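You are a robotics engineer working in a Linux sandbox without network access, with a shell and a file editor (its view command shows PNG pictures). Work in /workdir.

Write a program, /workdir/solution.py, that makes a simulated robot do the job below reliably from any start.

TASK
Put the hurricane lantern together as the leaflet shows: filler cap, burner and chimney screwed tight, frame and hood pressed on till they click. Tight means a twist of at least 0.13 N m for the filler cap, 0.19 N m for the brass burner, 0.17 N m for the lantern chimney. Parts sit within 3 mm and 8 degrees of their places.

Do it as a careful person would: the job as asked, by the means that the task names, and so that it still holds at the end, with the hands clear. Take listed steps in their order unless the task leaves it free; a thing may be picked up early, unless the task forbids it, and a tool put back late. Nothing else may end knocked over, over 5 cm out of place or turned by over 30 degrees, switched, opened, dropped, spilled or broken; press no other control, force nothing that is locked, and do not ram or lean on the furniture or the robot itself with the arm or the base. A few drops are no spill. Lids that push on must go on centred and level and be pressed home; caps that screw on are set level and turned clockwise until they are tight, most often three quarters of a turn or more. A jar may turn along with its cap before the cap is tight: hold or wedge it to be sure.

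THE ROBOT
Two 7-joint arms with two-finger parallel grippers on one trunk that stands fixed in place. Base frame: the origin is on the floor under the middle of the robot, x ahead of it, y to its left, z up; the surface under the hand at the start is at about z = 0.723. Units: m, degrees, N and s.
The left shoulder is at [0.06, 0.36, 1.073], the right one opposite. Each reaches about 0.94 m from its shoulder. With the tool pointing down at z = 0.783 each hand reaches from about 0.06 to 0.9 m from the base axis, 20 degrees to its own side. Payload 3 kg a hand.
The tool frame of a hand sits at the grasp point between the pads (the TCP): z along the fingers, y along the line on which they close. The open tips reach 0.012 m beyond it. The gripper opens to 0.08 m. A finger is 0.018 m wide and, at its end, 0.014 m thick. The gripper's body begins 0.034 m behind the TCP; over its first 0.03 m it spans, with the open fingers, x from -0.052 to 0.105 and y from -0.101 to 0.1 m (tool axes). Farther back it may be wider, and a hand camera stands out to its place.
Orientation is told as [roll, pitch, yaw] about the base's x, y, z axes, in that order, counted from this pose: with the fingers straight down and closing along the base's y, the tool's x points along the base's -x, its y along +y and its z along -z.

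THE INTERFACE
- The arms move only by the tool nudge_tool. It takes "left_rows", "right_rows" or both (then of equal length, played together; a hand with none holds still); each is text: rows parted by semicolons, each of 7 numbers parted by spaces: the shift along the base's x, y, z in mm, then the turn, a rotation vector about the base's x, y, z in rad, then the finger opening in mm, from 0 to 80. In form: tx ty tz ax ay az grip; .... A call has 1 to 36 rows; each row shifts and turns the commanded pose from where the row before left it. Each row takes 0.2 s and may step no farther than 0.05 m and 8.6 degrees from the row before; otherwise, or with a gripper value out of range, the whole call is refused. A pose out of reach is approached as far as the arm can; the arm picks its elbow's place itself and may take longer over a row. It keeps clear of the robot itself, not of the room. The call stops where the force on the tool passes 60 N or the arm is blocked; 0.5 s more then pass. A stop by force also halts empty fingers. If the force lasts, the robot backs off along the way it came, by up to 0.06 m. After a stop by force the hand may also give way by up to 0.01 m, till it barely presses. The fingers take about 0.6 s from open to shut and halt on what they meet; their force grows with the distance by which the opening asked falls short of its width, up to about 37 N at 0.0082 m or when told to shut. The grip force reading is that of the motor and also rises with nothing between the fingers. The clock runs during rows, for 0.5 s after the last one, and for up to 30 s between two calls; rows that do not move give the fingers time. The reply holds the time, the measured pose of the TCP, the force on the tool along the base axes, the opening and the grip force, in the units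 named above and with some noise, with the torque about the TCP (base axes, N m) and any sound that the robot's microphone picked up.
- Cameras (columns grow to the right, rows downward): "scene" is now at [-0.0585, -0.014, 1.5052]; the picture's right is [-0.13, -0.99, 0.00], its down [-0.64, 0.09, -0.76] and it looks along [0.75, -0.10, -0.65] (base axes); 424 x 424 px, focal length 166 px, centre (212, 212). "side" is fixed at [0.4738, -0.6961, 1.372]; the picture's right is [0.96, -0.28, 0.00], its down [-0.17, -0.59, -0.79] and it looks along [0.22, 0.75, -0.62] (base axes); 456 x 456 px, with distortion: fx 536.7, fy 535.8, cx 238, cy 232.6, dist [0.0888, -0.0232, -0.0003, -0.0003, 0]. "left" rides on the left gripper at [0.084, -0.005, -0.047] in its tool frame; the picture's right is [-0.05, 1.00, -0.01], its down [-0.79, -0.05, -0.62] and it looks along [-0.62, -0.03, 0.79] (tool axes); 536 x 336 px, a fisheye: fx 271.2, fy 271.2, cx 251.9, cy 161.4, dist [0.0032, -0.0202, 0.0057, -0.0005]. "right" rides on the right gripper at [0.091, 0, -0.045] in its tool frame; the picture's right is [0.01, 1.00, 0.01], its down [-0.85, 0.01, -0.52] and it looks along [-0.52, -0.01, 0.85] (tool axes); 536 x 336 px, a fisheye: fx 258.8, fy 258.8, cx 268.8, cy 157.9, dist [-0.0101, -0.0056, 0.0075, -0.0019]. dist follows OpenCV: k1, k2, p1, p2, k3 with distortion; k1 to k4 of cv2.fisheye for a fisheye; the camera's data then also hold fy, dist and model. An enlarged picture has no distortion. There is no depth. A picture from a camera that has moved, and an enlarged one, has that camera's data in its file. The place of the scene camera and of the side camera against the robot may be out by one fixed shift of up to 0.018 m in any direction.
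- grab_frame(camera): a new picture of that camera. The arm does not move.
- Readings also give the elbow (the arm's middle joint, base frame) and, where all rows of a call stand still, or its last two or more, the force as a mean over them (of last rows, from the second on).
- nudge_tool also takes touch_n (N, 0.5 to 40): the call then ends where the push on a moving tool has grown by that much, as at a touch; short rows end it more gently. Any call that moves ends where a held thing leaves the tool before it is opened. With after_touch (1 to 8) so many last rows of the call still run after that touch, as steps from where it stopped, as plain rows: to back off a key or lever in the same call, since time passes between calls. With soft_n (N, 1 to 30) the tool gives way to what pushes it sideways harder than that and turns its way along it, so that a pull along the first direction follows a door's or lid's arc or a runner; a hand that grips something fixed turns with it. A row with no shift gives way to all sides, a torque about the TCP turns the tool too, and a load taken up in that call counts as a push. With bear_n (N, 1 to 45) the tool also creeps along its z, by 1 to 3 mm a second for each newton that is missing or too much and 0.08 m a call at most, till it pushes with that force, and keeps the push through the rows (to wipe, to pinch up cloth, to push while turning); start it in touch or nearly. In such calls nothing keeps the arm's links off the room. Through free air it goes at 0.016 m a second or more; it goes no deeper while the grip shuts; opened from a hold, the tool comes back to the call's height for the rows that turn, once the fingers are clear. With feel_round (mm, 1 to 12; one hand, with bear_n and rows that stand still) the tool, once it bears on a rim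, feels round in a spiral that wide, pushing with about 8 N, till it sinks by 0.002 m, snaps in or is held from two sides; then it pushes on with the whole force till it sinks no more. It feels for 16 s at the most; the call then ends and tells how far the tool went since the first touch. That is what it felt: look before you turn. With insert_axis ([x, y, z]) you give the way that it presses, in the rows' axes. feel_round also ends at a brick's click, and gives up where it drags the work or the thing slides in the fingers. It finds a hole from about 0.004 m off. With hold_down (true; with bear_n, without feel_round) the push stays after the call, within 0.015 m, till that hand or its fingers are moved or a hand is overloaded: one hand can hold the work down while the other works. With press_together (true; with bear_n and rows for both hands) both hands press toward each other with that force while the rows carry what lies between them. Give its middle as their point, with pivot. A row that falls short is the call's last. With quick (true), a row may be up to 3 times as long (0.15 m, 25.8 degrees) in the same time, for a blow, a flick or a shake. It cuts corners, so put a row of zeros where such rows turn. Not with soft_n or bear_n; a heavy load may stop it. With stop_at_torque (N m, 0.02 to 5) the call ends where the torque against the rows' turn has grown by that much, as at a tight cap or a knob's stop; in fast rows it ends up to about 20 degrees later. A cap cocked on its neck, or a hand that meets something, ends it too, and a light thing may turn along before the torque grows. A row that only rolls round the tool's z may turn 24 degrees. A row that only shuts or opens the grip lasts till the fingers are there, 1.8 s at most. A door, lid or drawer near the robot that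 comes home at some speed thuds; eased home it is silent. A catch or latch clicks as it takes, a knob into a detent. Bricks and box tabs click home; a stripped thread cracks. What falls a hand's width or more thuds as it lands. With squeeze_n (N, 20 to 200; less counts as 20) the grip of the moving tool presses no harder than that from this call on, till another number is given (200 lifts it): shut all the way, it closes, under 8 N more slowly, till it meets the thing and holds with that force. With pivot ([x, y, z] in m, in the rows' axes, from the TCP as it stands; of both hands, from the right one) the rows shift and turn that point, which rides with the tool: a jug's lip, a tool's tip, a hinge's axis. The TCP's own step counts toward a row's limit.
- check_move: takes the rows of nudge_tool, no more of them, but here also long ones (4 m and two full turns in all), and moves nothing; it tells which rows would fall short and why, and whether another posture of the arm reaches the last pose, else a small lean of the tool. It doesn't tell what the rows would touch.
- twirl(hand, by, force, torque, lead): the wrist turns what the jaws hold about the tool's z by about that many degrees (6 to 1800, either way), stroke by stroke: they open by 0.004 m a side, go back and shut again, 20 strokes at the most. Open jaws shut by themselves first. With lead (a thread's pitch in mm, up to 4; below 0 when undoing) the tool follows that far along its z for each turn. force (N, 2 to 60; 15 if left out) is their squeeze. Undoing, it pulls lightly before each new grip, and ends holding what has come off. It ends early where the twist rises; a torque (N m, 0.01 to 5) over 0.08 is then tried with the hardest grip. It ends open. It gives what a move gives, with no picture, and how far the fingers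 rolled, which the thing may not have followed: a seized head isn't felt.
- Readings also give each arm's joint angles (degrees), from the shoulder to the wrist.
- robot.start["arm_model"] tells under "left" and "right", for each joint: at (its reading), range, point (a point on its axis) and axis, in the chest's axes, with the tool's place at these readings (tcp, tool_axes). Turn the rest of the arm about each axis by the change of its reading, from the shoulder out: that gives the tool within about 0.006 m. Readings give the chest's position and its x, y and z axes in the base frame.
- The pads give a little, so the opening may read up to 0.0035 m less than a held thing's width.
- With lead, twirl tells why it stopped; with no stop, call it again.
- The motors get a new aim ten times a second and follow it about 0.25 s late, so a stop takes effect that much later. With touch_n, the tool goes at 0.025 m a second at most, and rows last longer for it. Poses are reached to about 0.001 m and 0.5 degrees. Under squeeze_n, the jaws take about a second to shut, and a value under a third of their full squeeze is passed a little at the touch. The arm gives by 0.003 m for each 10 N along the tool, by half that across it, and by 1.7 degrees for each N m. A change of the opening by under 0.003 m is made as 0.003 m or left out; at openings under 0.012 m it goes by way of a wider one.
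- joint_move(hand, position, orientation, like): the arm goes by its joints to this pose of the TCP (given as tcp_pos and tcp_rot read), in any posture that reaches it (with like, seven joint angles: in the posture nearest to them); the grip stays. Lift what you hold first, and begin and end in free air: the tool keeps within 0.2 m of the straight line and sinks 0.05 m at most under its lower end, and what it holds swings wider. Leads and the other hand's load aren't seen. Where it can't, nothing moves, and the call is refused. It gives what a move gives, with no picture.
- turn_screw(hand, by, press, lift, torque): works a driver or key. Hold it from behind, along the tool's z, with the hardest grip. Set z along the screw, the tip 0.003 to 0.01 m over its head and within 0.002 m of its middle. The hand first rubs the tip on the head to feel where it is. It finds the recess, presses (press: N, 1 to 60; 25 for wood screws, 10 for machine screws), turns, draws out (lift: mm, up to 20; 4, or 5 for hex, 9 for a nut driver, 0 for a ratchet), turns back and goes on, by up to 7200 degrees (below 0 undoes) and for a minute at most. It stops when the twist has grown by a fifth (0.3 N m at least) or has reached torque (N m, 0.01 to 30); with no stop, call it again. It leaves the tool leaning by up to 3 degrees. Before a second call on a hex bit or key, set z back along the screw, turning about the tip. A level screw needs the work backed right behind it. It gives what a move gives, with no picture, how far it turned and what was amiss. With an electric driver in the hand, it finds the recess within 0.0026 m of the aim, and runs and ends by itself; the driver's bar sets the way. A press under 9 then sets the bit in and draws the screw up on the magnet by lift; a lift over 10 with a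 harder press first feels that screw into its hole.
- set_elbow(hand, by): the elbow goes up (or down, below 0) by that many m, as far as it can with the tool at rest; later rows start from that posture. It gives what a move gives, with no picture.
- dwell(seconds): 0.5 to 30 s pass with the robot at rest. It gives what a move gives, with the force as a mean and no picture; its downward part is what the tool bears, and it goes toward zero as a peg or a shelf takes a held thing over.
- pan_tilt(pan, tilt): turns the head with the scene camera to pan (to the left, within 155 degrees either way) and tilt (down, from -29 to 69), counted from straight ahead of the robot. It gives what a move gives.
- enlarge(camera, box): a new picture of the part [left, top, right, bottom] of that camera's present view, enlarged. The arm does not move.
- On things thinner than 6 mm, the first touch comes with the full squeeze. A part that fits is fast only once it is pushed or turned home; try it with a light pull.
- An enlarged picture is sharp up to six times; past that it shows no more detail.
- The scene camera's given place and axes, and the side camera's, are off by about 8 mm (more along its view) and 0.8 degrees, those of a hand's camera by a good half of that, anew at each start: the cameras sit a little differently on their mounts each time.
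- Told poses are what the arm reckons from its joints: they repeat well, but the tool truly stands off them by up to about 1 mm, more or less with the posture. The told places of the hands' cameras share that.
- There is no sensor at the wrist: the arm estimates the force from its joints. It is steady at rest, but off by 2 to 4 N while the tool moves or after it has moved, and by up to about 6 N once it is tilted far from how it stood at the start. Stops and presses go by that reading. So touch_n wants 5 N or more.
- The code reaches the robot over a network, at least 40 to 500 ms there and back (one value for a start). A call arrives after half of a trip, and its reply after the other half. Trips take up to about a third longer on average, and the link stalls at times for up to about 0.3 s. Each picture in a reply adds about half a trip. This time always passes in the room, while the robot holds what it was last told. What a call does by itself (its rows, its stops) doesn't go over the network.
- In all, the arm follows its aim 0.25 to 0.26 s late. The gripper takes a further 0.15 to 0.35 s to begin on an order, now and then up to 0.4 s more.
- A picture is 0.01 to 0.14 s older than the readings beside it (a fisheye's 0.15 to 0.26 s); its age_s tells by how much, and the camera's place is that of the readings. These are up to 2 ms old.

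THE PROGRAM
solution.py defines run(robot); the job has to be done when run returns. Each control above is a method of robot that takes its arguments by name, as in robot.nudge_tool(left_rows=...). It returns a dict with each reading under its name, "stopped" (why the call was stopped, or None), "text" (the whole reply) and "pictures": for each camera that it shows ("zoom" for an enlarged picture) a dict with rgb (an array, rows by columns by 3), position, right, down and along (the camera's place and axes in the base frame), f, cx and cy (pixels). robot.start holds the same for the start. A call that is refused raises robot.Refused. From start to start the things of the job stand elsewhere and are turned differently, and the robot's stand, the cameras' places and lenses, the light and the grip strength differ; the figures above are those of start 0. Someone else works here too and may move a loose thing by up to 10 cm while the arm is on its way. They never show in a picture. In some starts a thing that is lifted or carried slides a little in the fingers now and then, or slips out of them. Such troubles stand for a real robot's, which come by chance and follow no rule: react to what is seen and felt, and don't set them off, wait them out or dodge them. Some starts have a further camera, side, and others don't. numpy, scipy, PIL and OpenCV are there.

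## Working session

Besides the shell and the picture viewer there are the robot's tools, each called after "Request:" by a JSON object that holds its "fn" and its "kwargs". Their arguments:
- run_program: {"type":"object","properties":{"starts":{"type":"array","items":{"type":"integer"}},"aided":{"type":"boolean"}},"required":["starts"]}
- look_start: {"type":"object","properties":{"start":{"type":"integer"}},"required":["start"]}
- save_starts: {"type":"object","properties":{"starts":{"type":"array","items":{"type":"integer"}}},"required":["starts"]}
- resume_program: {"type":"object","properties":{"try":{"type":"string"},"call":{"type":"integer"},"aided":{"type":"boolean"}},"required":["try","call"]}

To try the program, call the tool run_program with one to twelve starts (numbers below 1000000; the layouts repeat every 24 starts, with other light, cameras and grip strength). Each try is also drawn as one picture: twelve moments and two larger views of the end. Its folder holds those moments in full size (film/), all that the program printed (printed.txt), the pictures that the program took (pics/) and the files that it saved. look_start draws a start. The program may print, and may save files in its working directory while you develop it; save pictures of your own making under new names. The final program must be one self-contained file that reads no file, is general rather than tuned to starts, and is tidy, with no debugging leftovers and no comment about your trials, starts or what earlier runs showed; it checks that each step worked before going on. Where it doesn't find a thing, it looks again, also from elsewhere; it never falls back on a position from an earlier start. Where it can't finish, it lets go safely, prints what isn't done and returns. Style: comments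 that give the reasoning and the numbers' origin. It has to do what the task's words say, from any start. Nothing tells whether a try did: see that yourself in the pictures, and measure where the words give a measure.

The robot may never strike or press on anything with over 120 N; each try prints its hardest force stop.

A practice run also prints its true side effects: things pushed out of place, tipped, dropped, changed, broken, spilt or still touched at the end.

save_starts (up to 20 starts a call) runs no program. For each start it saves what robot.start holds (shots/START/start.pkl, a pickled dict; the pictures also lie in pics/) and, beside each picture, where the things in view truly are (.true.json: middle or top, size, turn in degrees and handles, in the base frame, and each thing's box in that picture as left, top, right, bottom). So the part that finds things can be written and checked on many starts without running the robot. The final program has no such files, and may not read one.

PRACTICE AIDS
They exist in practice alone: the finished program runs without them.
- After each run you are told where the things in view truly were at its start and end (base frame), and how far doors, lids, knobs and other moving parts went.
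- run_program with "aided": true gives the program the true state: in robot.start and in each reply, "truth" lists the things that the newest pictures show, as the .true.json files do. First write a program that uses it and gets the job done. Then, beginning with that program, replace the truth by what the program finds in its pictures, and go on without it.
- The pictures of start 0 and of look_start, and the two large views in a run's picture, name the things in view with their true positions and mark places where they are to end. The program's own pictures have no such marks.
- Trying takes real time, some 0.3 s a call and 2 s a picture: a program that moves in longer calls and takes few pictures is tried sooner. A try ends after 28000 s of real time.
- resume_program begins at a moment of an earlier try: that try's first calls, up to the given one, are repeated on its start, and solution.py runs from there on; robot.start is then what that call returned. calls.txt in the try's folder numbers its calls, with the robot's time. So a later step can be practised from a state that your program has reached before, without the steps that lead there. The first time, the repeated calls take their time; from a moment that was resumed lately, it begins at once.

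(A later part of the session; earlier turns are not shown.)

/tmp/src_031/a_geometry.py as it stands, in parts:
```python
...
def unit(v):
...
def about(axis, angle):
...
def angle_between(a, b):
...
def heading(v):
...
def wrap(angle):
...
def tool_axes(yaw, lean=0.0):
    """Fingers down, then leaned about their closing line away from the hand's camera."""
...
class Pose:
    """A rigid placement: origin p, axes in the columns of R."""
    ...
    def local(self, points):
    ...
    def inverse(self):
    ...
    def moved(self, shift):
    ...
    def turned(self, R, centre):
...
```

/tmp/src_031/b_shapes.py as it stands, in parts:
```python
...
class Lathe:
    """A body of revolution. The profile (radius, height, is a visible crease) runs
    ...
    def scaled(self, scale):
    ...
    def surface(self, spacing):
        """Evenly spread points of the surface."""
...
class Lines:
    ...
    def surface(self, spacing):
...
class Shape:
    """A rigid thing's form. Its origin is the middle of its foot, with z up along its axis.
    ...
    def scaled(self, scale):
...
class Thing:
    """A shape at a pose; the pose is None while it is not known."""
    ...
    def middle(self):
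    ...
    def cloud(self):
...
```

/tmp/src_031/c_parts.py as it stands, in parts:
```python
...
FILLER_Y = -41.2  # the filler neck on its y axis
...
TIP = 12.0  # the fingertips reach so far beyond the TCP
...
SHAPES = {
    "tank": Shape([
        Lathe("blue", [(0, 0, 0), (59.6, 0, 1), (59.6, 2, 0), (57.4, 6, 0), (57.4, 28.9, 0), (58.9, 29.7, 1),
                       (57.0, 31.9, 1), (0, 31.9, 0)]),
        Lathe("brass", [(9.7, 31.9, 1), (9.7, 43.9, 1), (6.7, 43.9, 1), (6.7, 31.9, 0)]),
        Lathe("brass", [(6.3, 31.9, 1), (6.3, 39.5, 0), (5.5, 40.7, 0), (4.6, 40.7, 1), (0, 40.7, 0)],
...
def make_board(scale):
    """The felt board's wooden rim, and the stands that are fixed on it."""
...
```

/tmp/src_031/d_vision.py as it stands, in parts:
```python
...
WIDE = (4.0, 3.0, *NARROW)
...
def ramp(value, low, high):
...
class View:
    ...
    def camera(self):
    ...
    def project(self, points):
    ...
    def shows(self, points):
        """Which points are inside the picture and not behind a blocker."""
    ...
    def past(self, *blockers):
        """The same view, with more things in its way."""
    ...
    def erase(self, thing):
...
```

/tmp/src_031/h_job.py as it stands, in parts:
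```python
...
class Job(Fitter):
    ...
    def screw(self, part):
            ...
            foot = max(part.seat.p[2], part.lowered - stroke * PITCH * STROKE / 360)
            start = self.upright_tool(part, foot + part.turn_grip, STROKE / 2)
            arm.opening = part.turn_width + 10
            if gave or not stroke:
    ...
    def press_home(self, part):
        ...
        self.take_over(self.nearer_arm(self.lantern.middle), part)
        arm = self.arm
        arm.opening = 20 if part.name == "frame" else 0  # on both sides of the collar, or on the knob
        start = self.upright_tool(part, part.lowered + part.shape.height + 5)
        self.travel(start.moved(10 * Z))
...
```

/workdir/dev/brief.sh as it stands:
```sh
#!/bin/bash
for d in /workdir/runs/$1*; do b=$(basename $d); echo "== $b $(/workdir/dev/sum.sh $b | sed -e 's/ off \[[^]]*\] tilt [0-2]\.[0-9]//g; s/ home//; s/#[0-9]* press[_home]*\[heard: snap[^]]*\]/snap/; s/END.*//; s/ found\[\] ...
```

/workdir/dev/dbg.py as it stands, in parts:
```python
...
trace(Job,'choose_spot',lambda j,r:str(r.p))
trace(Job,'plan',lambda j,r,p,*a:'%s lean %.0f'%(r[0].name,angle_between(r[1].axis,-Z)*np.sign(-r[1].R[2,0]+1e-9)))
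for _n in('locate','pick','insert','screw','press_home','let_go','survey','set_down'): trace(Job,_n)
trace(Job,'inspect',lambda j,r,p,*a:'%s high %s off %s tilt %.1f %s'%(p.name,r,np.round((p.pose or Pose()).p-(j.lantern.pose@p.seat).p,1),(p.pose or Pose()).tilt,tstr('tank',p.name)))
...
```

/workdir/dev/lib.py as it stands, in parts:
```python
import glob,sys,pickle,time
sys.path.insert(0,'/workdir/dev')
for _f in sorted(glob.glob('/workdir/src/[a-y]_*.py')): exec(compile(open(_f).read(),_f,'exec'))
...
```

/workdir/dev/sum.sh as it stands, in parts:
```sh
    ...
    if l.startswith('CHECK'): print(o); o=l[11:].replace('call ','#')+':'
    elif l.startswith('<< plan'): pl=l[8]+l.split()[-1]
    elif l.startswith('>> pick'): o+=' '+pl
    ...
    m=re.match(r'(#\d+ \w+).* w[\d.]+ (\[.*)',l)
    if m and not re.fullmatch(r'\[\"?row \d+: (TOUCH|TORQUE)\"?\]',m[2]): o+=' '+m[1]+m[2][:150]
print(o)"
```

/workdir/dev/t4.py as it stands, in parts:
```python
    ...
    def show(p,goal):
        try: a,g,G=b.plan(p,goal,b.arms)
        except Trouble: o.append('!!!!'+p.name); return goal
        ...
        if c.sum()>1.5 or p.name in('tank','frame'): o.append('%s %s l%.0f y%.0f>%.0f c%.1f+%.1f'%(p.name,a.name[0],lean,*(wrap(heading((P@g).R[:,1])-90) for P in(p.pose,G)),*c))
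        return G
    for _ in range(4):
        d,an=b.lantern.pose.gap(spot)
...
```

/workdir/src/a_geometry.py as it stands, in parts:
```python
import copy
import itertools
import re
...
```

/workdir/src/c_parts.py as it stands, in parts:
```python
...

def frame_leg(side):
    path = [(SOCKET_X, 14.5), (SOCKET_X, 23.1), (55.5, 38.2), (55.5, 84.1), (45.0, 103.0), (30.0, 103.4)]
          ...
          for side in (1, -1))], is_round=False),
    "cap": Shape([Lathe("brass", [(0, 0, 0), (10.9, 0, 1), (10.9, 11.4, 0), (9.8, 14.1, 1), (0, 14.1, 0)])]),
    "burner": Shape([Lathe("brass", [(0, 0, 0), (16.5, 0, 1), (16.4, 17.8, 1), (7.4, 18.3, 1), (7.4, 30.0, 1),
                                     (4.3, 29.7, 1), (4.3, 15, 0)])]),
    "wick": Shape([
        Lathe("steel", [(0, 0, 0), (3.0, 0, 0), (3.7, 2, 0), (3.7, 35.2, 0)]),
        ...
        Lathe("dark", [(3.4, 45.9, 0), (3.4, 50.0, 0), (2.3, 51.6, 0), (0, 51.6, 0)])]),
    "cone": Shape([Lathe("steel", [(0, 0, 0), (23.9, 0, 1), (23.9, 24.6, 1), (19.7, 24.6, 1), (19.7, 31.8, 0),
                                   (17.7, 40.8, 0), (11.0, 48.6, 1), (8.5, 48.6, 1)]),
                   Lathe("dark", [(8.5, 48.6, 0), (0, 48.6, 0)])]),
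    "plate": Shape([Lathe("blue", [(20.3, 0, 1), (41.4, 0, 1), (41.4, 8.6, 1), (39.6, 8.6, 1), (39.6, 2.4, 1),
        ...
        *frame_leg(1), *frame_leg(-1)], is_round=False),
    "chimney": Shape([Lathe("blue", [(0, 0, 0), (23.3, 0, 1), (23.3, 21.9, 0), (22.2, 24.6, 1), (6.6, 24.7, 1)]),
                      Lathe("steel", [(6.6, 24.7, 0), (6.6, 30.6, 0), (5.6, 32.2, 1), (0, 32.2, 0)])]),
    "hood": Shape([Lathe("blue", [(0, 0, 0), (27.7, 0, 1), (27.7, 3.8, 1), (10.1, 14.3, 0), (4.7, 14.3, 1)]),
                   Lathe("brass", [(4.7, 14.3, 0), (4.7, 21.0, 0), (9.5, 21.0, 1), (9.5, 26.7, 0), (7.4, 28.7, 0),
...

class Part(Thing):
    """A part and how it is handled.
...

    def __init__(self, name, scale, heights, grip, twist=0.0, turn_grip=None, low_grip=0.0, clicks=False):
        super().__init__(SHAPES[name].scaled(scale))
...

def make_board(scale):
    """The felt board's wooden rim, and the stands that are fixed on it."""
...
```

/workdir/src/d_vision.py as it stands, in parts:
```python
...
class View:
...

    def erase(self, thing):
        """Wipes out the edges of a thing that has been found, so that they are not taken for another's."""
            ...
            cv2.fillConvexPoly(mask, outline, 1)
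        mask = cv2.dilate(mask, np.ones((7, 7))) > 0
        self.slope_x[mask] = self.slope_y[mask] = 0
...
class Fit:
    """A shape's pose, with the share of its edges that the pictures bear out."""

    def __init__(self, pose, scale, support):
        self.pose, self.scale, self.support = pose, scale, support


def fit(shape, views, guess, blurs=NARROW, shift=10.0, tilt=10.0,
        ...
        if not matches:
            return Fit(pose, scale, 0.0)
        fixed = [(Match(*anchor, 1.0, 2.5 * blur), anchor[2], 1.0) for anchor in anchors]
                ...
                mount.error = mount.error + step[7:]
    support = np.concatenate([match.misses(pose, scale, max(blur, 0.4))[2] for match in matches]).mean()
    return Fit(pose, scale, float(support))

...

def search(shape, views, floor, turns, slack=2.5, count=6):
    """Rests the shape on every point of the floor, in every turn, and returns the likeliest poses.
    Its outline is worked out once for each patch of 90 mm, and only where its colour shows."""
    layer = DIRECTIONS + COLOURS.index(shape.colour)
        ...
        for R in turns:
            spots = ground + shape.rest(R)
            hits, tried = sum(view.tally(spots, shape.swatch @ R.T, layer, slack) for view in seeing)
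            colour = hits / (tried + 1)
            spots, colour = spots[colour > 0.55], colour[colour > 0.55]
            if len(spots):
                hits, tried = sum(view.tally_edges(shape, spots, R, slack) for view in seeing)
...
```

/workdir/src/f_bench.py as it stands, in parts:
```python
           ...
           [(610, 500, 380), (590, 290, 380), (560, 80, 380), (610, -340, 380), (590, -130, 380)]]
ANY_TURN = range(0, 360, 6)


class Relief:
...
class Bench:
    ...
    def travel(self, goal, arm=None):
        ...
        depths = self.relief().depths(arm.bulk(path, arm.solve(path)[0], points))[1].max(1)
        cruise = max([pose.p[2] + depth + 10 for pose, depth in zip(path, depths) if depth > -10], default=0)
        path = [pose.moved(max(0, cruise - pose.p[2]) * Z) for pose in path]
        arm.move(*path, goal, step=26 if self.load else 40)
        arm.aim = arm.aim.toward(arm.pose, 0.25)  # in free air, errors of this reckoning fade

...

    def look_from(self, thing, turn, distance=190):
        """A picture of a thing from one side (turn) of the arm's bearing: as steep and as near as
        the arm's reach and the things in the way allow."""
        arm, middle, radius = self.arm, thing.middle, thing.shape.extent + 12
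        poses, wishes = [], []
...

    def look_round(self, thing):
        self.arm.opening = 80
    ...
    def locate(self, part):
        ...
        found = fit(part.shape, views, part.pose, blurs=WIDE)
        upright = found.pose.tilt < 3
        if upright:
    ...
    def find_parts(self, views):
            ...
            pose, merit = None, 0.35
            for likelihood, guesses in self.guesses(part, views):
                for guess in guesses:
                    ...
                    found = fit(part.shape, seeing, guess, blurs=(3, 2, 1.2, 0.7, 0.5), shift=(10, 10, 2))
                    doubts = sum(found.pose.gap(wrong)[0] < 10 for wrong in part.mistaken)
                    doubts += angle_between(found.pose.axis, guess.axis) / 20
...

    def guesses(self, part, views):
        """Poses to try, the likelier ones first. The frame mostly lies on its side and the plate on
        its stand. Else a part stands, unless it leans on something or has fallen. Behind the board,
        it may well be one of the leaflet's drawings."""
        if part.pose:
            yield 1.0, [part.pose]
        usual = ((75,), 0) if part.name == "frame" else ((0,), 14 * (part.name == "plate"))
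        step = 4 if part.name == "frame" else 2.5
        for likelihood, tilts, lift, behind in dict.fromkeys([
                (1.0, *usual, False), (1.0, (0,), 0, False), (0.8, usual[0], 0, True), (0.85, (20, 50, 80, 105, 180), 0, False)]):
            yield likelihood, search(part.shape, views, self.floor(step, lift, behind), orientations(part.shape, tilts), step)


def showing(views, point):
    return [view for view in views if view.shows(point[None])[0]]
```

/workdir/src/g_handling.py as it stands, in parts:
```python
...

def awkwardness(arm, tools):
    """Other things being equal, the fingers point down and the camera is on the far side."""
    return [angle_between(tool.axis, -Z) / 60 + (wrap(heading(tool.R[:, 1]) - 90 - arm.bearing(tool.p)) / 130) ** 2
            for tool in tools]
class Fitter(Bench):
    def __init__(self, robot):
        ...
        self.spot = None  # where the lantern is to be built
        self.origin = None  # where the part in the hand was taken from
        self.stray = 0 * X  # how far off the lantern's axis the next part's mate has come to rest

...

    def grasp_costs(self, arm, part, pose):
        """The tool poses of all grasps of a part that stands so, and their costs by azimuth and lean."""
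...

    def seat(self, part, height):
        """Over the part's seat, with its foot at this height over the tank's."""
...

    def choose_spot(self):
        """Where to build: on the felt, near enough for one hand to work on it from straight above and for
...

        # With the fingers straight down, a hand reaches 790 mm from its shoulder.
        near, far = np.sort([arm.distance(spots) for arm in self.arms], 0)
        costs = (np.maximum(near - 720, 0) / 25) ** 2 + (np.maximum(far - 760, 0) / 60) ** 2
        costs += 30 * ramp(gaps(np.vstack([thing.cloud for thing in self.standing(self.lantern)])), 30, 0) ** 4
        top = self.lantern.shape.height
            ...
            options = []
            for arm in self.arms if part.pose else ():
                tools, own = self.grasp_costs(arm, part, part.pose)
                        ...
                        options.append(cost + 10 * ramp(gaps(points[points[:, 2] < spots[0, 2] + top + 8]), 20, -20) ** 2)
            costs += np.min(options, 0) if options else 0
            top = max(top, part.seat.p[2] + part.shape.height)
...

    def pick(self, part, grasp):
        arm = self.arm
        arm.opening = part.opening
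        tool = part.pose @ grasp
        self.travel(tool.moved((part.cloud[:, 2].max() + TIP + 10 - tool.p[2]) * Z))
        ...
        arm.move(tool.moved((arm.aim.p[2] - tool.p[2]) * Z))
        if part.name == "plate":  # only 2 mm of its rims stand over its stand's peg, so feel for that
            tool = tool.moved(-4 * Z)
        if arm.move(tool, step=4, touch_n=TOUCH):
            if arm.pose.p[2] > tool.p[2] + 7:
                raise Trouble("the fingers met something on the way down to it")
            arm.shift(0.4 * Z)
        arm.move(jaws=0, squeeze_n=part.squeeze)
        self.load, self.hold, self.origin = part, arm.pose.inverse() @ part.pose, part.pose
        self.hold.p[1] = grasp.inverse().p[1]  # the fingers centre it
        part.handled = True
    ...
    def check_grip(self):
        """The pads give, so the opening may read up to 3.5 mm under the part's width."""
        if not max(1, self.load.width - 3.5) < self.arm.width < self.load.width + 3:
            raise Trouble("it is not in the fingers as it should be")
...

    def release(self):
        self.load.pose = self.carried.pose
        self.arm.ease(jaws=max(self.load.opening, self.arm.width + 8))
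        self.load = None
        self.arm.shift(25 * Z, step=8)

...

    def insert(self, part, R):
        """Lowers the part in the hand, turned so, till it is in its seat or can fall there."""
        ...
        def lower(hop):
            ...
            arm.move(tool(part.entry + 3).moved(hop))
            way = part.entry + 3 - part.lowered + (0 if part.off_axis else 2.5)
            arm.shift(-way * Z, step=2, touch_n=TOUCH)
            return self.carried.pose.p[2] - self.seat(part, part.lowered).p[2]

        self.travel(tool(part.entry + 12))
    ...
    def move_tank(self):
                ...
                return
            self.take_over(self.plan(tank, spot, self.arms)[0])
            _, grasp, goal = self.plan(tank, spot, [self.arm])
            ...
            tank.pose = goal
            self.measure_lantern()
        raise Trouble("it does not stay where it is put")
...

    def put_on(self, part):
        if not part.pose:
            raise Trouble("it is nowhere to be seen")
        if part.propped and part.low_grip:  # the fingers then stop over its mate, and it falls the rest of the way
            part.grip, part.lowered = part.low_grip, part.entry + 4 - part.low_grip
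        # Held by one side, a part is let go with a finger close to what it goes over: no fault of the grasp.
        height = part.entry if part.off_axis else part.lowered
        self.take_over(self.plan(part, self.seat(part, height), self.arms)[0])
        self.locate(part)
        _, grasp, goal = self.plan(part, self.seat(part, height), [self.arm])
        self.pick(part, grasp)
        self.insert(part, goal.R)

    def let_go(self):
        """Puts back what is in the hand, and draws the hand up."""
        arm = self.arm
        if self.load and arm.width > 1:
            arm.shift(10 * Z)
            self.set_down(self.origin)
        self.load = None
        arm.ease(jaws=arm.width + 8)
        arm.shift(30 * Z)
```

```bash
cd /workdir/dev && cat > /tmp/e1.py <<'E'
import sys; sys.path.insert(0,'/workdir/dev')
from ed import *
sub('a','import copy\n','import collections\nimport copy\n')
between('c','    "cap": Shape(','    "wick": Shape','''    "cap": Shape([Lathe("brass", [*bore(7.4, 9), (10.9, 0, 1), (10.9, 11.4, 0), (9.8, 14.1, 1), (0, 14.1, 0)])]),
    "burner": Shape([Lathe("brass", [*bore(10.7, 12), (16.5, 0, 1), (16.4, 17.8, 1), (7.4, 18.3, 1), (7.4, 30.0, 1),
                                     (4.3, 29.7, 1), (4.3, 15, 0)])]),
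''')
between('c','    "cone": Shape(','                   Lathe("dark", [(8.5','''    "cone": Shape([Lathe("steel", [*bore(18.4, 30), (23.9, 0, 1), (23.9, 24.6, 1), (19.7, 24.6, 1), (19.7, 31.8, 0),
                                   (17.7, 40.8, 0), (11.0, 48.6, 1), (8.5, 48.6, 1)]),
''')
sub('c','[(0, 0, 0), (23.3, 0, 1)','[*bore(19.1, 20), (23.3, 0, 1)')
sub('c','[(0, 0, 0), (27.7, 0, 1)','[*bore(7.0, 8), (27.7, 0, 1)')
sub('c','def frame_leg(side):','''def bore(radius, depth):
    """The start of a profile whose foot is hollow."""
    return [(0, depth, 0), (radius, depth, 0), (radius, 0, 1)]


def frame_leg(side):''')
between('c','class Part(Thing):','def make_board','''class Grip:
    """Where the fingers hold a part by its top end: how far down the pads may come over its foot, how wide
    it is there, and how far that is from its axis (the plate and the guard are wider than the jaws open).
    short: how much sooner than with its highest grip the fingers then meet what it goes on
    spare: how much wider than it the jaws open
    feel:  how much deeper the fingers go, to feel for what it stands on
    """
    LEANS = (0, 10, 20, 30, 40, 50, 60, 72, 85, -15, -30, -45, -60, -72)

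    def __init__(self, scale, height, width, off_axis=0.0, short=0.0, spare=15, feel=0, leans=None):
        self.height, self.width, self.off_axis, self.short = scale * np.array([height, width, off_axis, short])
        self.opening, self.feel, self.leans = min(self.width + spare, 80), feel, leans or self.LEANS

    def grasp(self, azimuth, lean):
        """The tool's pose in the part's own axes. The more the fingers lean, the nearer the pads'
        low corner comes to the line of contact, so that the pads still cover it."""
        R = tool_axes(azimuth, lean)
        ahead = about(Z, azimuth) @ X * (1 if lean >= 0 else -1)
        corner = self.height * Z + ahead * np.interp(abs(lean), [0, 20, 45, 90], [-9, -3, 0, 4.5])
        return Pose(corner - R @ [9 if lean >= 0 else -9, -self.off_axis, TIP], R)


class BodyGrip(Grip):
    """For a fallen part, from its side or its foot: its thickest place lies 4 mm inside the fingertips."""
    LEANS = (*range(-170, -60, 10), *range(70, 190, 10))

    def grasp(self, azimuth, lean):
        R = tool_axes(azimuth, lean)
        return Pose(self.height * Z - R @ [0, -self.off_axis, TIP - 4], R)


class Part(Thing):
    """A part and how it is handled.
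    heights: of its foot over the tank's foot as it meets its mate, as far as the hand can lower
             it, and at home
    grips:   to put it on with, the better one first
    rests:   the tilts at which its outline lets it lie steady
    twist:   what the task calls tight (N m); turn_grip is the grip for that
    """

    def __init__(self, name, scale, heights, grips, body_grip=None, rests=(0,), twist=0, turn_grip=None, clicks=False):
        super().__init__(SHAPES[name].scaled(scale))
        self.name, self.rests, self.twist, self.clicks = name, rests, twist, clicks
        self.entry, self.lowered, home = scale * np.array(heights)
        self.seat = Pose([0, scale * FILLER_Y * (name == "cap"), home])
        self.grips, self.body_grip, self.turn_grip = grips, body_grip, turn_grip or grips[0]
        self.off_axis = grips[0].off_axis > 0
        self.azimuths = np.array([90, 270]) if name == "frame" else np.arange(0, 360, 15)
        self.squeeze = 20 if name == "globe" else 200  # the gentlest grip for glass
        # The share of its edges that shows in a good picture: less of glass and of thin wire.
        self.clarity = {"globe": 0.35, "guard": 0.5, "plate": 0.55}.get(name, 0.65)
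        self.handled = False  # it has been in the hand
        self.mistaken = []  # where something else was taken for it

    @property
    def fallen(self):
        """It could stand, but does not."""
        return self.rests[0] == 0 and self.pose.tilt > 40

    def flipped(self, pose):
        return pose.turned(about(pose.R[:, 0], 180), pose(self.shape.middle))


def make_parts(scale):
    """In the leaflet's order."""
    part, grip, body = (functools.partial(kind, scale) for kind in (Part, Grip, BodyGrip))
    return [
        part("tank", (0, 0, 0), [grip(33.9, 19.4)]),
        part("cap", (40.7, 35.5, 32.0), [grip(6.0, 21.8)], body(3.5, 21.8), (0, 88, 180), twist=0.13),
        part("burner", (43.9, 38.2, 32.4), [grip(19.8, 14.8)], body(8.0, 33.0), (0, 90, 128, 180),
             twist=0.19, turn_grip=grip(8.0, 33.0)),
        part("wick", (62.4, 27.2, 27.2), [grip(37.2, 12.8), grip(22.0, 12.8, short=17.2)], None, (86,)),
        part("cone", (79.0, 32.0, 32.0), [grip(16.0, 47.8)], body(12.0, 47.8), (0, 95, 180)),
        # The plate's hole leaves a finger little room, and only 2 mm of its rims stand over its stand's peg.
        part("plate", (80.6, 76.5, 56.6),
             [grip(3.6, 18.3, 32.2, short=2.7, spare=10), grip(6.3, 18.3, 32.2, spare=10, feel=4, leans=(0,))],
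             body(-2.0, 22.0, 30.3, spare=9), (0, 180)),
        part("globe", (65.2, 59.3, 59.3), [grip(65.0, 49.4)], body(28.0, 69.4), (0, 82, 103, 180)),
        part("guard", (131.7, 93.0, 59.3), [grip(41.0, 3.3, 37.7)], None, (0, 90)),
        part("frame", (45.8, 33.3, 32.0), [grip(110.0, 36.2)], None, (74,), clicks=True),
        part("chimney", (148.3, 145.5, 141.0), [grip(12.0, 46.6)], body(9.0, 46.6), (0, 90, 155, 180), twist=0.17),
        part("hood", (173.2, 167.2, 165.8), [grip(18.0, 19.0)], body(1.9, 55.4), (0, 128, 180), clicks=True),
    ]


''')
sub('c','def __init__(self, name, scale, heights','def __init__(self, scale, name, heights')
sub('a','import itertools','import functools\nimport itertools')

# vision
sub('d','''    """A shape's pose, with the share of its edges that the pictures bear out."""

    def __init__(self, pose, scale, support):
        self.pose, self.scale, self.support = pose, scale, support
''','''    """A shape's pose, with the share of its edges that the pictures bear out, and how many
    edge points that is beyond the 0.3 that chance gives."""

    def __init__(self, pose, scale, borne_out):
        self.pose, self.scale = pose, scale
        self.support, self.evidence = float(np.mean(borne_out)), float(np.sum(borne_out - 0.3))
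''')
sub('d','return Fit(pose, scale, 0.0)','return Fit(pose, scale, np.zeros(1))')
sub('d','''    support = np.concatenate([match.misses(pose, scale, max(blur, 0.4))[2] for match in matches]).mean()
    return Fit(pose, scale, float(support))''','''    return Fit(pose, scale, np.concatenate([match.misses(pose, scale, max(blur, 0.4))[2] for match in matches]))''')
E
python3 /tmp/e1.py; cd /workdir; python3 - <<'E'
import sys; sys.path.insert(0,'dev')
from lib import *
S=load('031_start56'); ims=[(255*(cv2.imdecode(s['png'],1)/255)**.75).astype('uint8')[::-1,::-1] for s in S if s['part']=='guard' and 'locate' in s['tag']]
S=load('031_start70'); ims+=[(255*(cv2.imdecode(s['png'],1)/255)**.75).astype('uint8')[::-1,::-1] for s in S if s['part']=='plate' and 'scan' in s['tag']][4:6]
mont(ims,'a.png',4,size=400,labels=['']*4)
E
```

```text
(no output)
```

View /workdir/view/a.png

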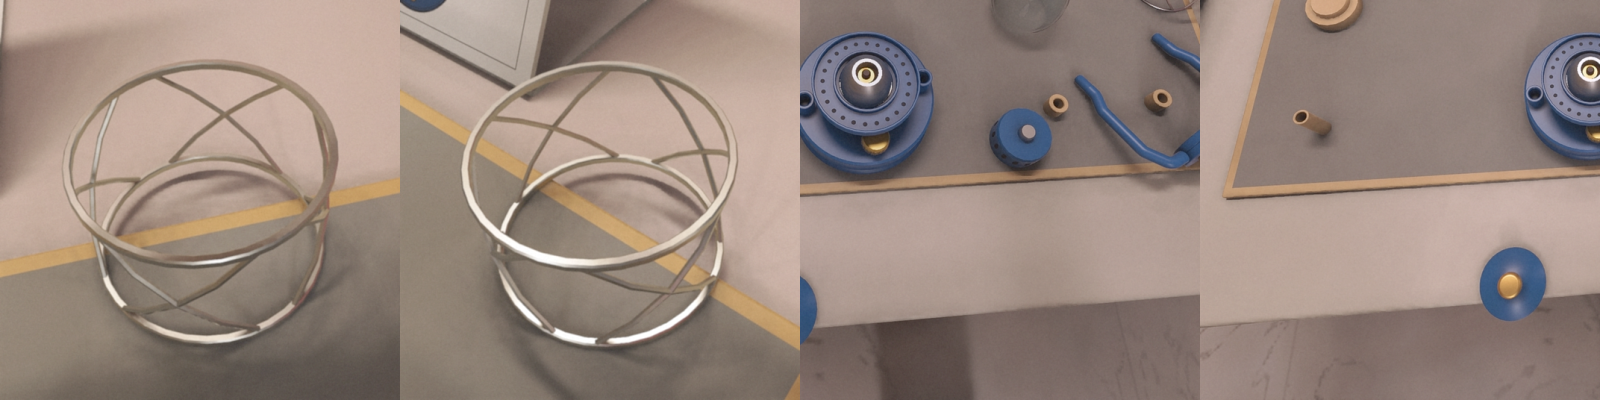

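```bash
cd /workdir/dev && cat > /tmp/e2.py <<'E'
import sys; sys.path.insert(0,'/workdir/dev')
from ed import *
between('d','    def erase(self, thing):','        mask = cv2.dilate(mask','''    def erase(self, thing, faces=True):
        """Wipes out a thing that has been found, or its edges alone, so that it is not taken for another."""
        mask = np.zeros(self.rgb.shape[:2], np.uint8)
        if faces:
            for body in thing.shape.bodies:
                outline = cv2.convexHull(np.int32(self.project(thing.pose(body.surface(4.0)))))
                cv2.fillConvexPoly(mask, outline, 1)
        else:
            edges = Shape(thing.shape.bodies).edges(thing.pose.local(self.camera.p), 0.7)[0]
            cv2.polylines(mask, np.int32(self.project(thing.pose(edges)))[:, None], True, 1)
''')
sub('d','''def search(shape, views, floor, turns, slack=2.5, count=6):
    """Rests the shape on every point of the floor, in every turn, and returns the likeliest poses.
    Its outline is worked out once for each patch of 90 mm, and only where its colour shows."""''','''def search(shape, views, floor, turns, slack=2.5, count=6, relief=None):
    """Rests the shape on every point of the floor, or on the relief there, in every turn, and returns the
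    likeliest poses. Its outline is worked out once for each patch of 90 mm, and only where its colour shows."""''')
sub('d','''            spots = ground + shape.rest(R)
''','''            spots = ground + shape.rest(R)
            if relief:  # which is a little too full, so a lower place is tried as well
                lifts = relief.depths(spots[:, None] + shape.cloud[::len(shape.cloud) // 150] @ R.T)[0].max(1)
                spots = np.vstack([spots + np.outer(lifts - lower, Z) for lower in (0, 5)])
''')

between('f','        cruise = max([','        arm.aim = arm.aim.toward','''        heights = np.array([pose.p[2] for pose in path])
        needs = heights + depths + 10
        if self.load:  # kept low for as long as can be, it comes to less harm if it falls
            rises = np.maximum.accumulate(np.r_[heights[0], needs, heights[-1], heights[-1]])[3:] - heights
        else:
            rises = np.maximum(needs[needs > heights].max(initial=0) - heights, 0)
        path = [pose.moved(rise * Z) for pose, rise in zip(path, rises)]
        # Coming down at 60 mm a second, the hand stops short of 120 N on something unforeseen.
        path += [goal.moved(rise * Z) for rise in (36, 24, 12) if rise < rises[-1]]
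        arm.move(*path, goal, step=26 if self.load else 40)
''')
sub('f','def look_from(self, thing, turn, distance=190):','def look_from(self, thing, turn, distance=190, margin=12):')
sub('f','thing.middle, thing.shape.extent + 12','thing.middle, thing.shape.extent + margin')
between('f','    def look_round(self, thing):','        upright = found.pose.tilt < 3','''    def look_round(self, thing, margin=12):
        self.arm.opening = 80
        return [self.look_from(thing, turn, margin=margin) for turn in (-25, 25)]

    def locate(self, part):
        """Measures a loose part from two sides. If it may have tumbled, how it lies is settled afresh."""
        tumbled = part.handled or part.fallen
        views = [view.past(*self.standing(part)) for view in self.look_round(part, 30 if tumbled else 12)]
        guesses = [part.pose]
        if tumbled:
            steps = np.arange(-25, 26, 2)
            floor = grid(steps, steps, (-1.5, 1.5)) + [*part.middle[:2], part.cloud[:, 2].min()]
            guesses += search(part.shape, views, floor, orientations(part.shape, {*part.rests, *ODD_TILTS}), slack=2)
            guesses += [part.flipped(guess) for guess in guesses]
        found = max((fit(part.shape, views, guess, blurs=WIDE) for guess in guesses), key=lambda found: found.evidence)
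        if part.name == "guard" and found.pose.axis @ (Z - 0.3 * X) < 0:  # its ends are alike: the handier is its top
            found.pose = part.flipped(found.pose)
''')
sub('f','ANY_TURN = range(0, 360, 6)\n','ANY_TURN = range(0, 360, 6)\nODD_TILTS = (20, 45, 70, 110, 135, 160)  # of a part that leans on something\n')
between('f','            for likelihood, guesses in self.guesses','                    doubts = sum(','''            for likelihood, pictures, guesses in self.guesses(part, views):
                for guess in guesses:
                    found = fit(part.shape, showing(pictures, guess(part.shape.middle)), guess,
                                blurs=(3, 2, 1.2, 0.7, 0.5), shift=(10, 10, 2))
''')
between('f','    def guesses(self, part, views):','def showing','''    def guesses(self, part, views):
        """Poses to try, the likelier ones first, with the pictures to try them in. The frame mostly lies on its
        side and the plate on its stand. Else a part stands, unless it has fallen or leans on something. Behind
        the board, it may well be one of the leaflet's drawings. Out of the hand, it may have fallen on the lantern."""
        if part.pose:
            yield 1.0, views, [part.pose]
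        usual = (part.rests, 0) if part.name == "frame" else ((0,), 14 * (part.name == "plate"))
        step = 4 if part.name == "frame" else 2.5
        for likelihood, tilts, lift, behind in dict.fromkeys([
                (1.0, *usual, False), (1.0, (0,), 0, False), (0.8, usual[0], 0, True),
                (1.0, part.rests, 0, False), (0.85, ODD_TILTS, 0, False)]):
            turns = orientations(part.shape, tilts)
            yield likelihood, views, search(part.shape, views, self.floor(step, lift, behind), turns, step)
        if part.handled:
            self.use(self.nearer_arm(self.lantern.middle))
            views = [view.past(self.lantern) for view in self.look_round(self.lantern, part.shape.extent)]
            for view in views:
                view.erase(self.lantern, faces=False)
            steps = np.arange(-75, 76, step)
            turns = orientations(part.shape, {0, *part.rests, *ODD_TILTS})
            yield 1.0, views, search(part.shape, views, self.lantern.pose.p + grid(steps, steps, [0]), turns, step,
                                     relief=Relief(self.board, [self.lantern]))


''')

# handling
between('g','def awkwardness','    return [angle','''# An arm, its grip, the tool's pose in the part's axes, and where the part goes: to its seat, or aside.
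Plan = collections.namedtuple("Plan", "cost arm grip grasp goal aside")
BLOCKED = 100  # the cost of a hand that would stand 4 mm deep in something


def cheapest(plans):
    return min(plans, key=lambda plan: plan.cost)


def awkwardness(arm, tools):
    """Other things being equal, the fingers point down and the camera is on the robot's side."""
''')
sub('g','''        self.origin = None  # where the part in the hand was taken from
''','''        self.origin = self.grip = None  # where the part in the hand was taken from, and how
''')
between('g','    def grasp_costs','    def seat(self','''    def grasp_costs(self, arm, part, grip, pose):
        """The tool poses of a grip on a part that stands so, and their costs by azimuth and lean."""
        tools = [pose @ grip.grasp(*way) for way in itertools.product(part.azimuths, grip.leans)]
        costs = self.relief(part).costs(arm, tools, grip.opening) + awkwardness(arm, tools)
        return tools, costs.reshape(len(part.azimuths), -1)

    def plan(self, part, goal, arms):
        """The arm and the grasp that suit both where a part is and where it is to go, and the goal
        turned about its axis as suits them. Only for the tank does that turn matter."""
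        turns, plans = wrap(part.azimuths - part.azimuths[:, None]), []
        for arm, (rank, grip) in itertools.product(arms, enumerate(part.grips)):
            taking, leaving = (self.grasp_costs(arm, part, grip, pose)[1]
                               for pose in (part.pose, goal.moved(grip.short * Z)))
            costs = taking[:, None] + leaving + abs(turns[..., None]) / 25 * (part is self.lantern)
            take, leave, lean = np.unravel_index(costs.argmin(), costs.shape)
            plans.append(Plan(costs.min() + 8 * rank + 0.3 * (arm is not self.arm), arm, grip,
                              grip.grasp(part.azimuths[take], grip.leans[lean]),
                              goal @ Pose(R=about(Z, turns[take, leave])), aside=False))
        return cheapest(plans)

    def plans_aside(self, part, arm, grip):
        """Ways to set a part down on free felt near the robot, for a better grasp. The hand leans one way to
        take it and the other way to leave it, so that it then drops to the most upright rest that it can."""
        spots = self.felt(part.shape.extent + 20)
        spot = spots[np.argmin(np.maximum(arm.distance(spots) - 620, 0) / 2 - gaps(spots, self.clutter(part)))]
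        relief, hand = self.relief(part), hand_points(grip.opening)
        for lean, taking in zip(grip.leans, self.grasp_costs(arm, part, grip, part.pose)[1].T):
            grasp, ends = grip.grasp(part.azimuths[taking.argmin()], lean), []
            for end_lean in range(-85, 65, 5) if taking.min() < BLOCKED else ():
                R = tool_axes(0, end_lean) @ grasp.R.T
                goal = Pose(spot + part.shape.rest(R), R)
                fall = max(0, spot[2] + 3 - (goal @ grasp)(hand)[:, 2].min())  # if the hand meets the felt first
                topple = min(abs(goal.tilt - rest) for rest in part.rests)
                ends.append((goal.tilt / 5 + topple / 4 + (fall / 7) ** 2, goal.moved(fall * Z)))
            for wish, goal in sorted(ends, key=lambda end: end[0])[:4]:
                goals = [goal.turned(about(Z, yaw), spot) for yaw in range(0, 360, 20)]
                tools = [goal @ grasp for goal in goals]
                costs = relief.costs(arm, tools, grip.opening) + awkwardness(arm, tools) + taking.min() + wish
                yield Plan(costs.min(), arm, grip, grasp, goals[costs.argmin()], aside=True)

    def next_plan(self, part, arms):
        """Straight to its seat, unless a part has fallen or cannot go there in any grasp that it now allows."""
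        # Held by one side, a part is let go with a finger close to what it goes over: no fault of the grasp.
        direct = self.plan(part, self.seat(part, part.entry if part.off_axis else part.lowered), arms)
        if direct.cost < BLOCKED / 2 and not part.fallen:
            return direct
        ways = itertools.product(arms, filter(None, [*part.grips, part.body_grip]))
        return cheapest([direct._replace(cost=max(direct.cost, BLOCKED / 2)),
                         *(plan for way in ways for plan in self.plans_aside(part, *way))])

''')
between('g','    def choose_spot(self):','        # With the fingers straight','''    def felt(self, margin):
        half = self.board.shape.cloud.max(0) - margin
        return self.board.pose(grid(np.arange(-half[0], half[0], 6), np.arange(-half[1], half[1], 6), [0]))

    def clutter(self, but):
        return np.vstack([thing.cloud for thing in self.standing(but)])

    def choose_spot(self):
        """Where to build: on the felt, near enough for one hand to work on it from straight above and for
        the other to reach it, and where the growing lantern bars the way to no part."""
        radius = self.lantern.shape.radius
        spots = self.felt(radius + 6)
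''')
sub('g','ramp(gaps(np.vstack([thing.cloud for thing in self.standing(self.lantern)])), 30, 0)','ramp(gaps(spots, self.clutter(self.lantern)) - radius, 30, 0)')
between('g','            for arm in self.arms if part.pose else ():','            costs += np.min(options','''            for arm, grip in itertools.product(self.arms, part.grips) if part.pose else ():
                tools, own = self.grasp_costs(arm, part, grip, part.pose)
                best = own.argsort(None)[:25]
                tools = [tools[k] for k in best]
                bulks = arm.bulk(tools, arm.solve(tools)[0], hand_points(grip.opening))
                for cost, bulk in zip(own.flat[best], bulks):
                    if cost < 10:
                        room = gaps(spots, bulk[bulk[:, 2] < spots[0, 2] + top + 8]) - radius
                        options.append(cost + 10 * ramp(room, 20, -20) ** 2)
''')
sub('g','def awkwardness','''def gaps(spots, points):
    """How far each spot is from the nearest of the points, seen from above; more than 120 mm makes no odds."""
    return np.minimum(cKDTree(points[:, :2]).query(spots[:, :2], distance_upper_bound=120)[0], 120)


def awkwardness''')
between('g','    def pick(self, part, grasp):','        tool = part.pose @ grasp','''    def pick(self, part, plan):
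        if not plan.cost < BLOCKED:
            raise Trouble("no hand can get at it")
        arm, self.grip, grasp = plan.arm, plan.grip, plan.grasp
        arm.opening = self.grip.opening
''')
between('g','        if part.name == "plate":  # only 2 mm','        if arm.move(tool, step=4','''        tool = tool.moved(-self.grip.feel * Z)
''')
sub('g','max(1, self.load.width - 3.5) < self.arm.width < self.load.width + 3','max(1, self.grip.width - 3.5) < self.arm.width < self.grip.width + 3')
between('g','    def release(self):','    def insert(','''    def release(self, way=25 * Z):
        self.load.pose = self.carried.pose
        self.arm.ease(jaws=max(self.grip.opening, self.arm.width + 8))
        self.load = None
        self.arm.shift(way, step=8)

    def set_down(self, pose):
        """The fingers then back out along their own line, in case the part has toppled against them."""
        self.travel(pose.moved(8 * Z) @ self.hold.inverse())
        self.arm.shift(-11 * Z, step=2, touch_n=TOUCH + 2)
        self.release(5 * Z - 30 * self.arm.pose.axis)

''')
sub('g','''        arm = self.arm

        def tool(height):''','''        arm, lowered = self.arm, part.lowered + self.grip.short

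        def tool(height):''')
sub('g','way = part.entry + 3 - part.lowered +','way = part.entry + 3 - lowered +')
sub('g','self.seat(part, part.lowered).p[2]\n','self.seat(part, lowered).p[2]\n')
between('g','            self.take_over(self.plan(tank','            self.measure_lantern()','''            self.take_over(self.plan(tank, spot, self.arms).arm)
            plan = self.plan(tank, spot, [self.arm])
            self.pick(tank, plan)
            self.set_down(plan.goal)
            tank.pose = plan.goal
''')
between('g','    def put_on(self, part):','        self.load = None\n        arm.ease(jaws=arm.width + 8)','''    def put_on(self, part):
        if not part.pose:
            raise Trouble("it is nowhere to be seen")
        for _ in range(5):  # from upside down, it takes two or three goes to right a part
            plan = self.next_plan(part, self.arms)
            self.take_over(plan.arm if plan.cost < BLOCKED else self.nearer_arm(part.middle))
            self.locate(part)
            plan = self.next_plan(part, [self.arm])
            self.pick(part, plan)
            if not plan.aside:
                return self.insert(part, plan.goal.R)
            self.set_down(plan.goal)
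            part.pose = part.settled(self.board.pose.p[2])
        raise Trouble("it does not stay as it is put")

    def let_go(self):
        """Puts back what is still in the hand, and draws the hand up."""
        arm = self.arm
        if self.load:
            arm.shift(10 * Z)
            if arm.width > 1:
                self.set_down(self.origin)
''')
sub('c','''    def flipped(self, pose):''','''    def settled(self, ground):
        """Its pose once it has toppled to the nearest of its rests."""
        rest = min(self.rests, key=lambda rest: abs(rest - self.pose.tilt))
        R = about(unit(np.cross(Z, self.pose.axis)), rest - self.pose.tilt) @ self.pose.R
        return Pose([*self.middle[:2], ground] + self.shape.rest(R), R)

    def flipped(self, pose):''')
s=open('/workdir/src/h_job.py').read().replace('part.turn_width','part.turn_grip.width').replace('foot + part.turn_grip,','foot + part.turn_grip.height,'); open('/workdir/src/h_job.py','w').write(s)
D='/workdir/dev/dbg.py'
between(D,"trace(Job,'plan'","for _n in(","""def _plan(r): return '%s lean %.0f cost %.1f w%.0f %s'%(r.arm.name,angle_between(r.grasp.axis,-Z)*np.sign(-r.grasp.R[2,0]+1e-9),r.cost,r.grip.width,'ASIDE %s tilt %.0f'%(r.goal.p.round(),r.goal.tilt) if r.aside else '')
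_pick=Job.pick
def _dpick(self,part,plan): log('<< plan',_plan(plan),'from tilt %.0f'%part.pose.tilt,tstr(part.name)); return _pick(self,part,plan)
Job.pick=_dpick
""")
sub('/workdir/dev/sum.sh',"pl=l[8]+l.split()[-1]","pl=l[8]+l.split()[4]+('(c%s)'%l.split()[6] if float(l.split()[6])>12 else '')+('[ASIDE %s>%s]'%(re.findall(r'tilt (\\d+)',l)[1],re.findall(r'tilt (\\d+)',l)[0]) if 'ASIDE' in l else '')")
sub('/workdir/dev/sum.sh',"if m and not","if m and 'raise_elbow' not in m[1] and not")
s=open('/workdir/dev/t4.py').read()
i=s.index("        try: a,g,G"); j=s.index("        return G\n")
s=s[:i]+"""        c0,a,gr,g,G,_=b.plan(p,goal,b.arms)
        b.arm=a; c=b.relief(p).costs(a,[p.pose@g,G@g],gr.opening); lean=angle_between(g.axis,-Z)*np.sign(-g.R[2,0]+1e-9)
        if c.sum()>2.5 or (p.grips.index(gr)!=(p.name=='plate')): o.append('%s %s g%d l%.0f c%.1f+%.1f'%(p.name,a.name[0],p.grips.index(gr),lean,*c))
"""+s[j:]
open('/workdir/dev/t4.py','w').write(s)
E
python3 /tmp/e2.py && cd .. && ./build.sh && cd dev && (python3 t4.py $(seq 24 35) > /tmp/a.txt 2>&1 & python3 t4.py $(seq 36 47) > /tmp/b.txt 2>&1; wait; cat /tmp/a.txt /tmp/b.txt)
```

```text
24 spot [702.  14.] d [729, 743] gap 20 3s | plate l g0 l10 c1.4+0.3 9s
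25 spot [741.   4.] d [768, 772] gap 18 3s | plate l g0 l20 c0.8+0.2 8s
26 spot [689.  -7.] d [728, 721] gap 29 3s | plate l g0 l10 c1.2+0.3 8s
27 spot [723.  72.] d [723, 791] gap 22 3s | plate l g0 l20 c0.9+0.2 8s
28 spot [694.   5.] d [727, 732] gap 20 3s | wick l g0 l10 c2.4+0.5 | plate l g0 l10 c0.8+0.3 8s
29 spot [753. 100.] d [740, 832] gap 21 3s | plate l g0 l10 c1.0+0.3 9s
30 spot [749.  73.] d [746, 814] gap 21 3s | plate l g0 l10 c1.3+0.3 9s
31 spot [719. 141.] d [694, 828] gap 25 3s | plate l g0 l20 c0.9+0.2 8s
32 spot [694.  80.] d [694, 772] gap 43 3s | plate l g0 l10 c1.2+0.3 9s
33 spot [689.  62.] d [696, 757] gap 15 3s | plate l g0 l10 c0.8+0.3 9s
34 spot [716.  54.] d [724, 776] gap 39 3s | plate l g0 l10 c1.1+0.3 | frame r g0 l-72 c2.1+2.0 9s
35 spot [725. 166.] d [692, 848] gap 22 3s | plate l g0 l10 c0.7+0.3 | frame r g0 l72 c1.3+2.7 9s
36 spot [728. 167.] d [696, 852] gap 24 3s | plate l g0 l10 c0.5+0.3 9s
37 spot [762. 169.] d [728, 879] gap 27 3s | wick l g1 l-72 c21.1+44.0 | plate l g0 l20 c0.9+0.2 8s
38 spot [749. 101.] d [736, 829] gap 23 3s | plate l g0 l10 c0.9+0.3 | frame r g0 l60 c3.0+0.0 8s
39 spot [698. 149.] d [673, 816] gap 43 3s | plate l g0 l20 c0.7+0.2 8s
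40 spot [717.  92.] d [710, 797] gap 27 3s | plate l g0 l-15 c0.9+0.2 8s
41 spot [741. 160.] d [710, 857] gap 20 3s | plate l g0 l20 c0.8+0.2 | frame r g0 l72 c0.3+2.9 9s
42 spot [702.  71.] d [704, 773] gap 26 3s | plate l g0 l-15 c1.2+0.2 9s
43 spot [711. 240.] d [662, 885] gap 24 3s | plate l g0 l20 c0.9+0.2 9s
44 spot [738.  70.] d [737, 803] gap 30 3s | plate l g0 l10 c1.2+0.3 8s
45 spot [692. 115.] d [678, 791] gap 24 3s | plate l g0 l10 c0.7+0.3 8s
46 spot [682. 159.] d [654, 811] gap 23 3s 8s
47 spot [730. 156.] d [700, 846] gap 26 3s | plate l g0 l-15 c1.2+0.2 9s
```

```bash
cd /workdir/dev && python3 - <<'E'
from ed import *
sub('c','[grip(3.6, 18.3, 32.2, short=2.7, spare=10), grip(6.3, 18.3, 32.2, spare=10, feel=4, leans=(0,))]','[grip(6.3, 18.3, 32.2, spare=10, feel=4, leans=(0,)), grip(3.6, 18.3, 32.2, short=2.7, spare=10)]')
sub('g','''            arm.shift(0.4 * Z)
''','''            arm.shift(0.4 * Z)
        elif self.grip.feel:  # off its stand, the plate would show the finger its hole's edge
            arm.shift(1.2 * Z)
''')
E
cat > t5.py <<'E'
from lib import *
import lib
from t1 import FakeRobot,CAL
rng=np.random.default_rng(int(sys.argv[1])); k=int(sys.argv[1])
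f=pickle.load(open(f'found_{k}.pkl','rb')); b=Job(FakeRobot(k)); b.lantern,*b.loose=make_parts(f['scale']); b.lantern.pose=Pose(*f['tank'])
rim,st=make_board(f['scale']); b.board=Thing(rim,Pose(*f['board'])); b.stands=Thing(st,b.board.pose)
for p in b.loose: p.pose=Pose(*f['parts'][p.name])
b.lantern.pose=b.choose_spot()
for p in list(b.loose):
    for rest in p.rests*(3 if len(p.rests)==1 else 1):
        if rest==0 and p.name!='plate': continue
        S=b.felt(10); S=S[gaps(S,b.clutter(p))>p.shape.extent+3]; s=S[rng.integers(len(S))]
        R=about(Z,rng.uniform(0,360))@about(X,rest); p.pose=Pose(s+p.shape.rest(R),R); o=['%s %d at %s'%(p.name,rest,s[:2].round())]; t0=time.time()
        for _ in range(5):
            P=b.next_plan(p,b.arms); wl=lambda T:angle_between(T.axis,-Z)*np.sign(-T.R[2,0]+1e-9); yw=lambda T:wrap(heading(T.R[:,1])-90-P.arm.bearing(T.p))
            o.append('%s w%.0f %.0f@%.0f>%.0f@%.0f c%.0f'%(P.arm.name[0],P.grip.width,wl(p.pose@P.grasp),yw(p.pose@P.grasp),wl(P.goal@P.grasp),yw(P.goal@P.grasp),P.cost))
            if not P.aside or P.cost>100: break
            p.pose=P.goal; o[-1]+=' t%.0f f%.0f'%(P.goal.tilt,p.cloud[:,2].min()-b.board.pose.p[2]); p.pose=p.settled(b.board.pose.p[2]); p.pose.R=about(Z,heading(p.pose.axis)+90)@about(X,p.pose.tilt) if p.shape.is_round else p.pose.R
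        print(' | '.join(o),'%.0fs'%(time.time()-t0),flush=True)
    b.adopt(p)
E
(python3 t5.py 25 > /tmp/a.txt 2>&1 & python3 t5.py 38 > /tmp/b.txt 2>&1; wait; cat /tmp/a.txt /tmp/b.txt)
```

```text
cap 88 at [757. 214.] | l w21 -28@-77>35@-40 c16 t25 f7 | l w21 0@5>0@-1 c0 2s
cap 180 at [662. 243.] | l w21 30@44>-55@120 c24 t95 f5 | l w21 -28@-59>35@-40 c14 t25 f7 | l w21 0@5>0@-1 c0 5s
burner 90 at [ 744. -200.] | r w14 23@79>-72@107 c780 1s
burner 128 at [ 707. -102.] | l w32 -12@-165>-50@57 c22 t90 f0 | r w14 30@-1>-60@128 c3 t0 f-0 | r w14 0@24>0@2 c0 5s
burner 180 at [685. 217.] | l w32 -60@-108>30@38 c20 t90 f0 | l w14 30@-143>-60@-102 c3 t0 f0 | l w14 0@3>0@-2 c0 5s
Traceback (most recent call last):
  File "/workdir/dev/t5.py", line 20, in <module>
    b.adopt(p)
    ~~~~~~~^^^
  File "/workdir/src/h_job.py", line 144, in adopt
    lantern.grip, lantern.width = part.seat.p[2] + part.grip, part.width
                                                   ^^^^^^^^^
AttributeError: 'Part' object has no attribute 'grip'. Did you mean: 'grips'?
cap 88 at [693. 280.] | l w23 28@-173>-60@66 c5 t0 f6 | l w23 0@6>0@-1 c0 2s
cap 180 at [759. 409.] | l w23 30@-15>-55@65 c26 t95 f4 | l w23 16@67>-60@66 c9 t12 f5 | l w23 0@6>0@-1 c0 4s
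burner 90 at [753. 289.] | l w15 23@73>-70@66 c4 t2 f4 | l w15 0@6>0@-3 c0 2s
burner 128 at [824. 250.] | l w34 -15@-77>30@-54 c20 t90 f0 | l w15 -40@-52>40@-53 c7 t10 f3 | l w15 0@6>0@-3 c0 4s
burner 180 at [ 765. -132.] | l w34 -50@-176>35@-54 c27 t95 f7 | l w15 -40@-52>40@-53 c7 t10 f3 | l w15 0@6>0@-3 c0 4s
Traceback (most recent call last):
  File "/workdir/dev/t5.py", line 20, in <module>
    b.adopt(p)
    ~~~~~~~^^^
  File "/workdir/src/h_job.py", line 144, in adopt
    lantern.grip, lantern.width = part.seat.p[2] + part.grip, part.width
                                                   ^^^^^^^^^
AttributeError: 'Part' object has no attribute 'grip'. Did you mean: 'grips'?
```

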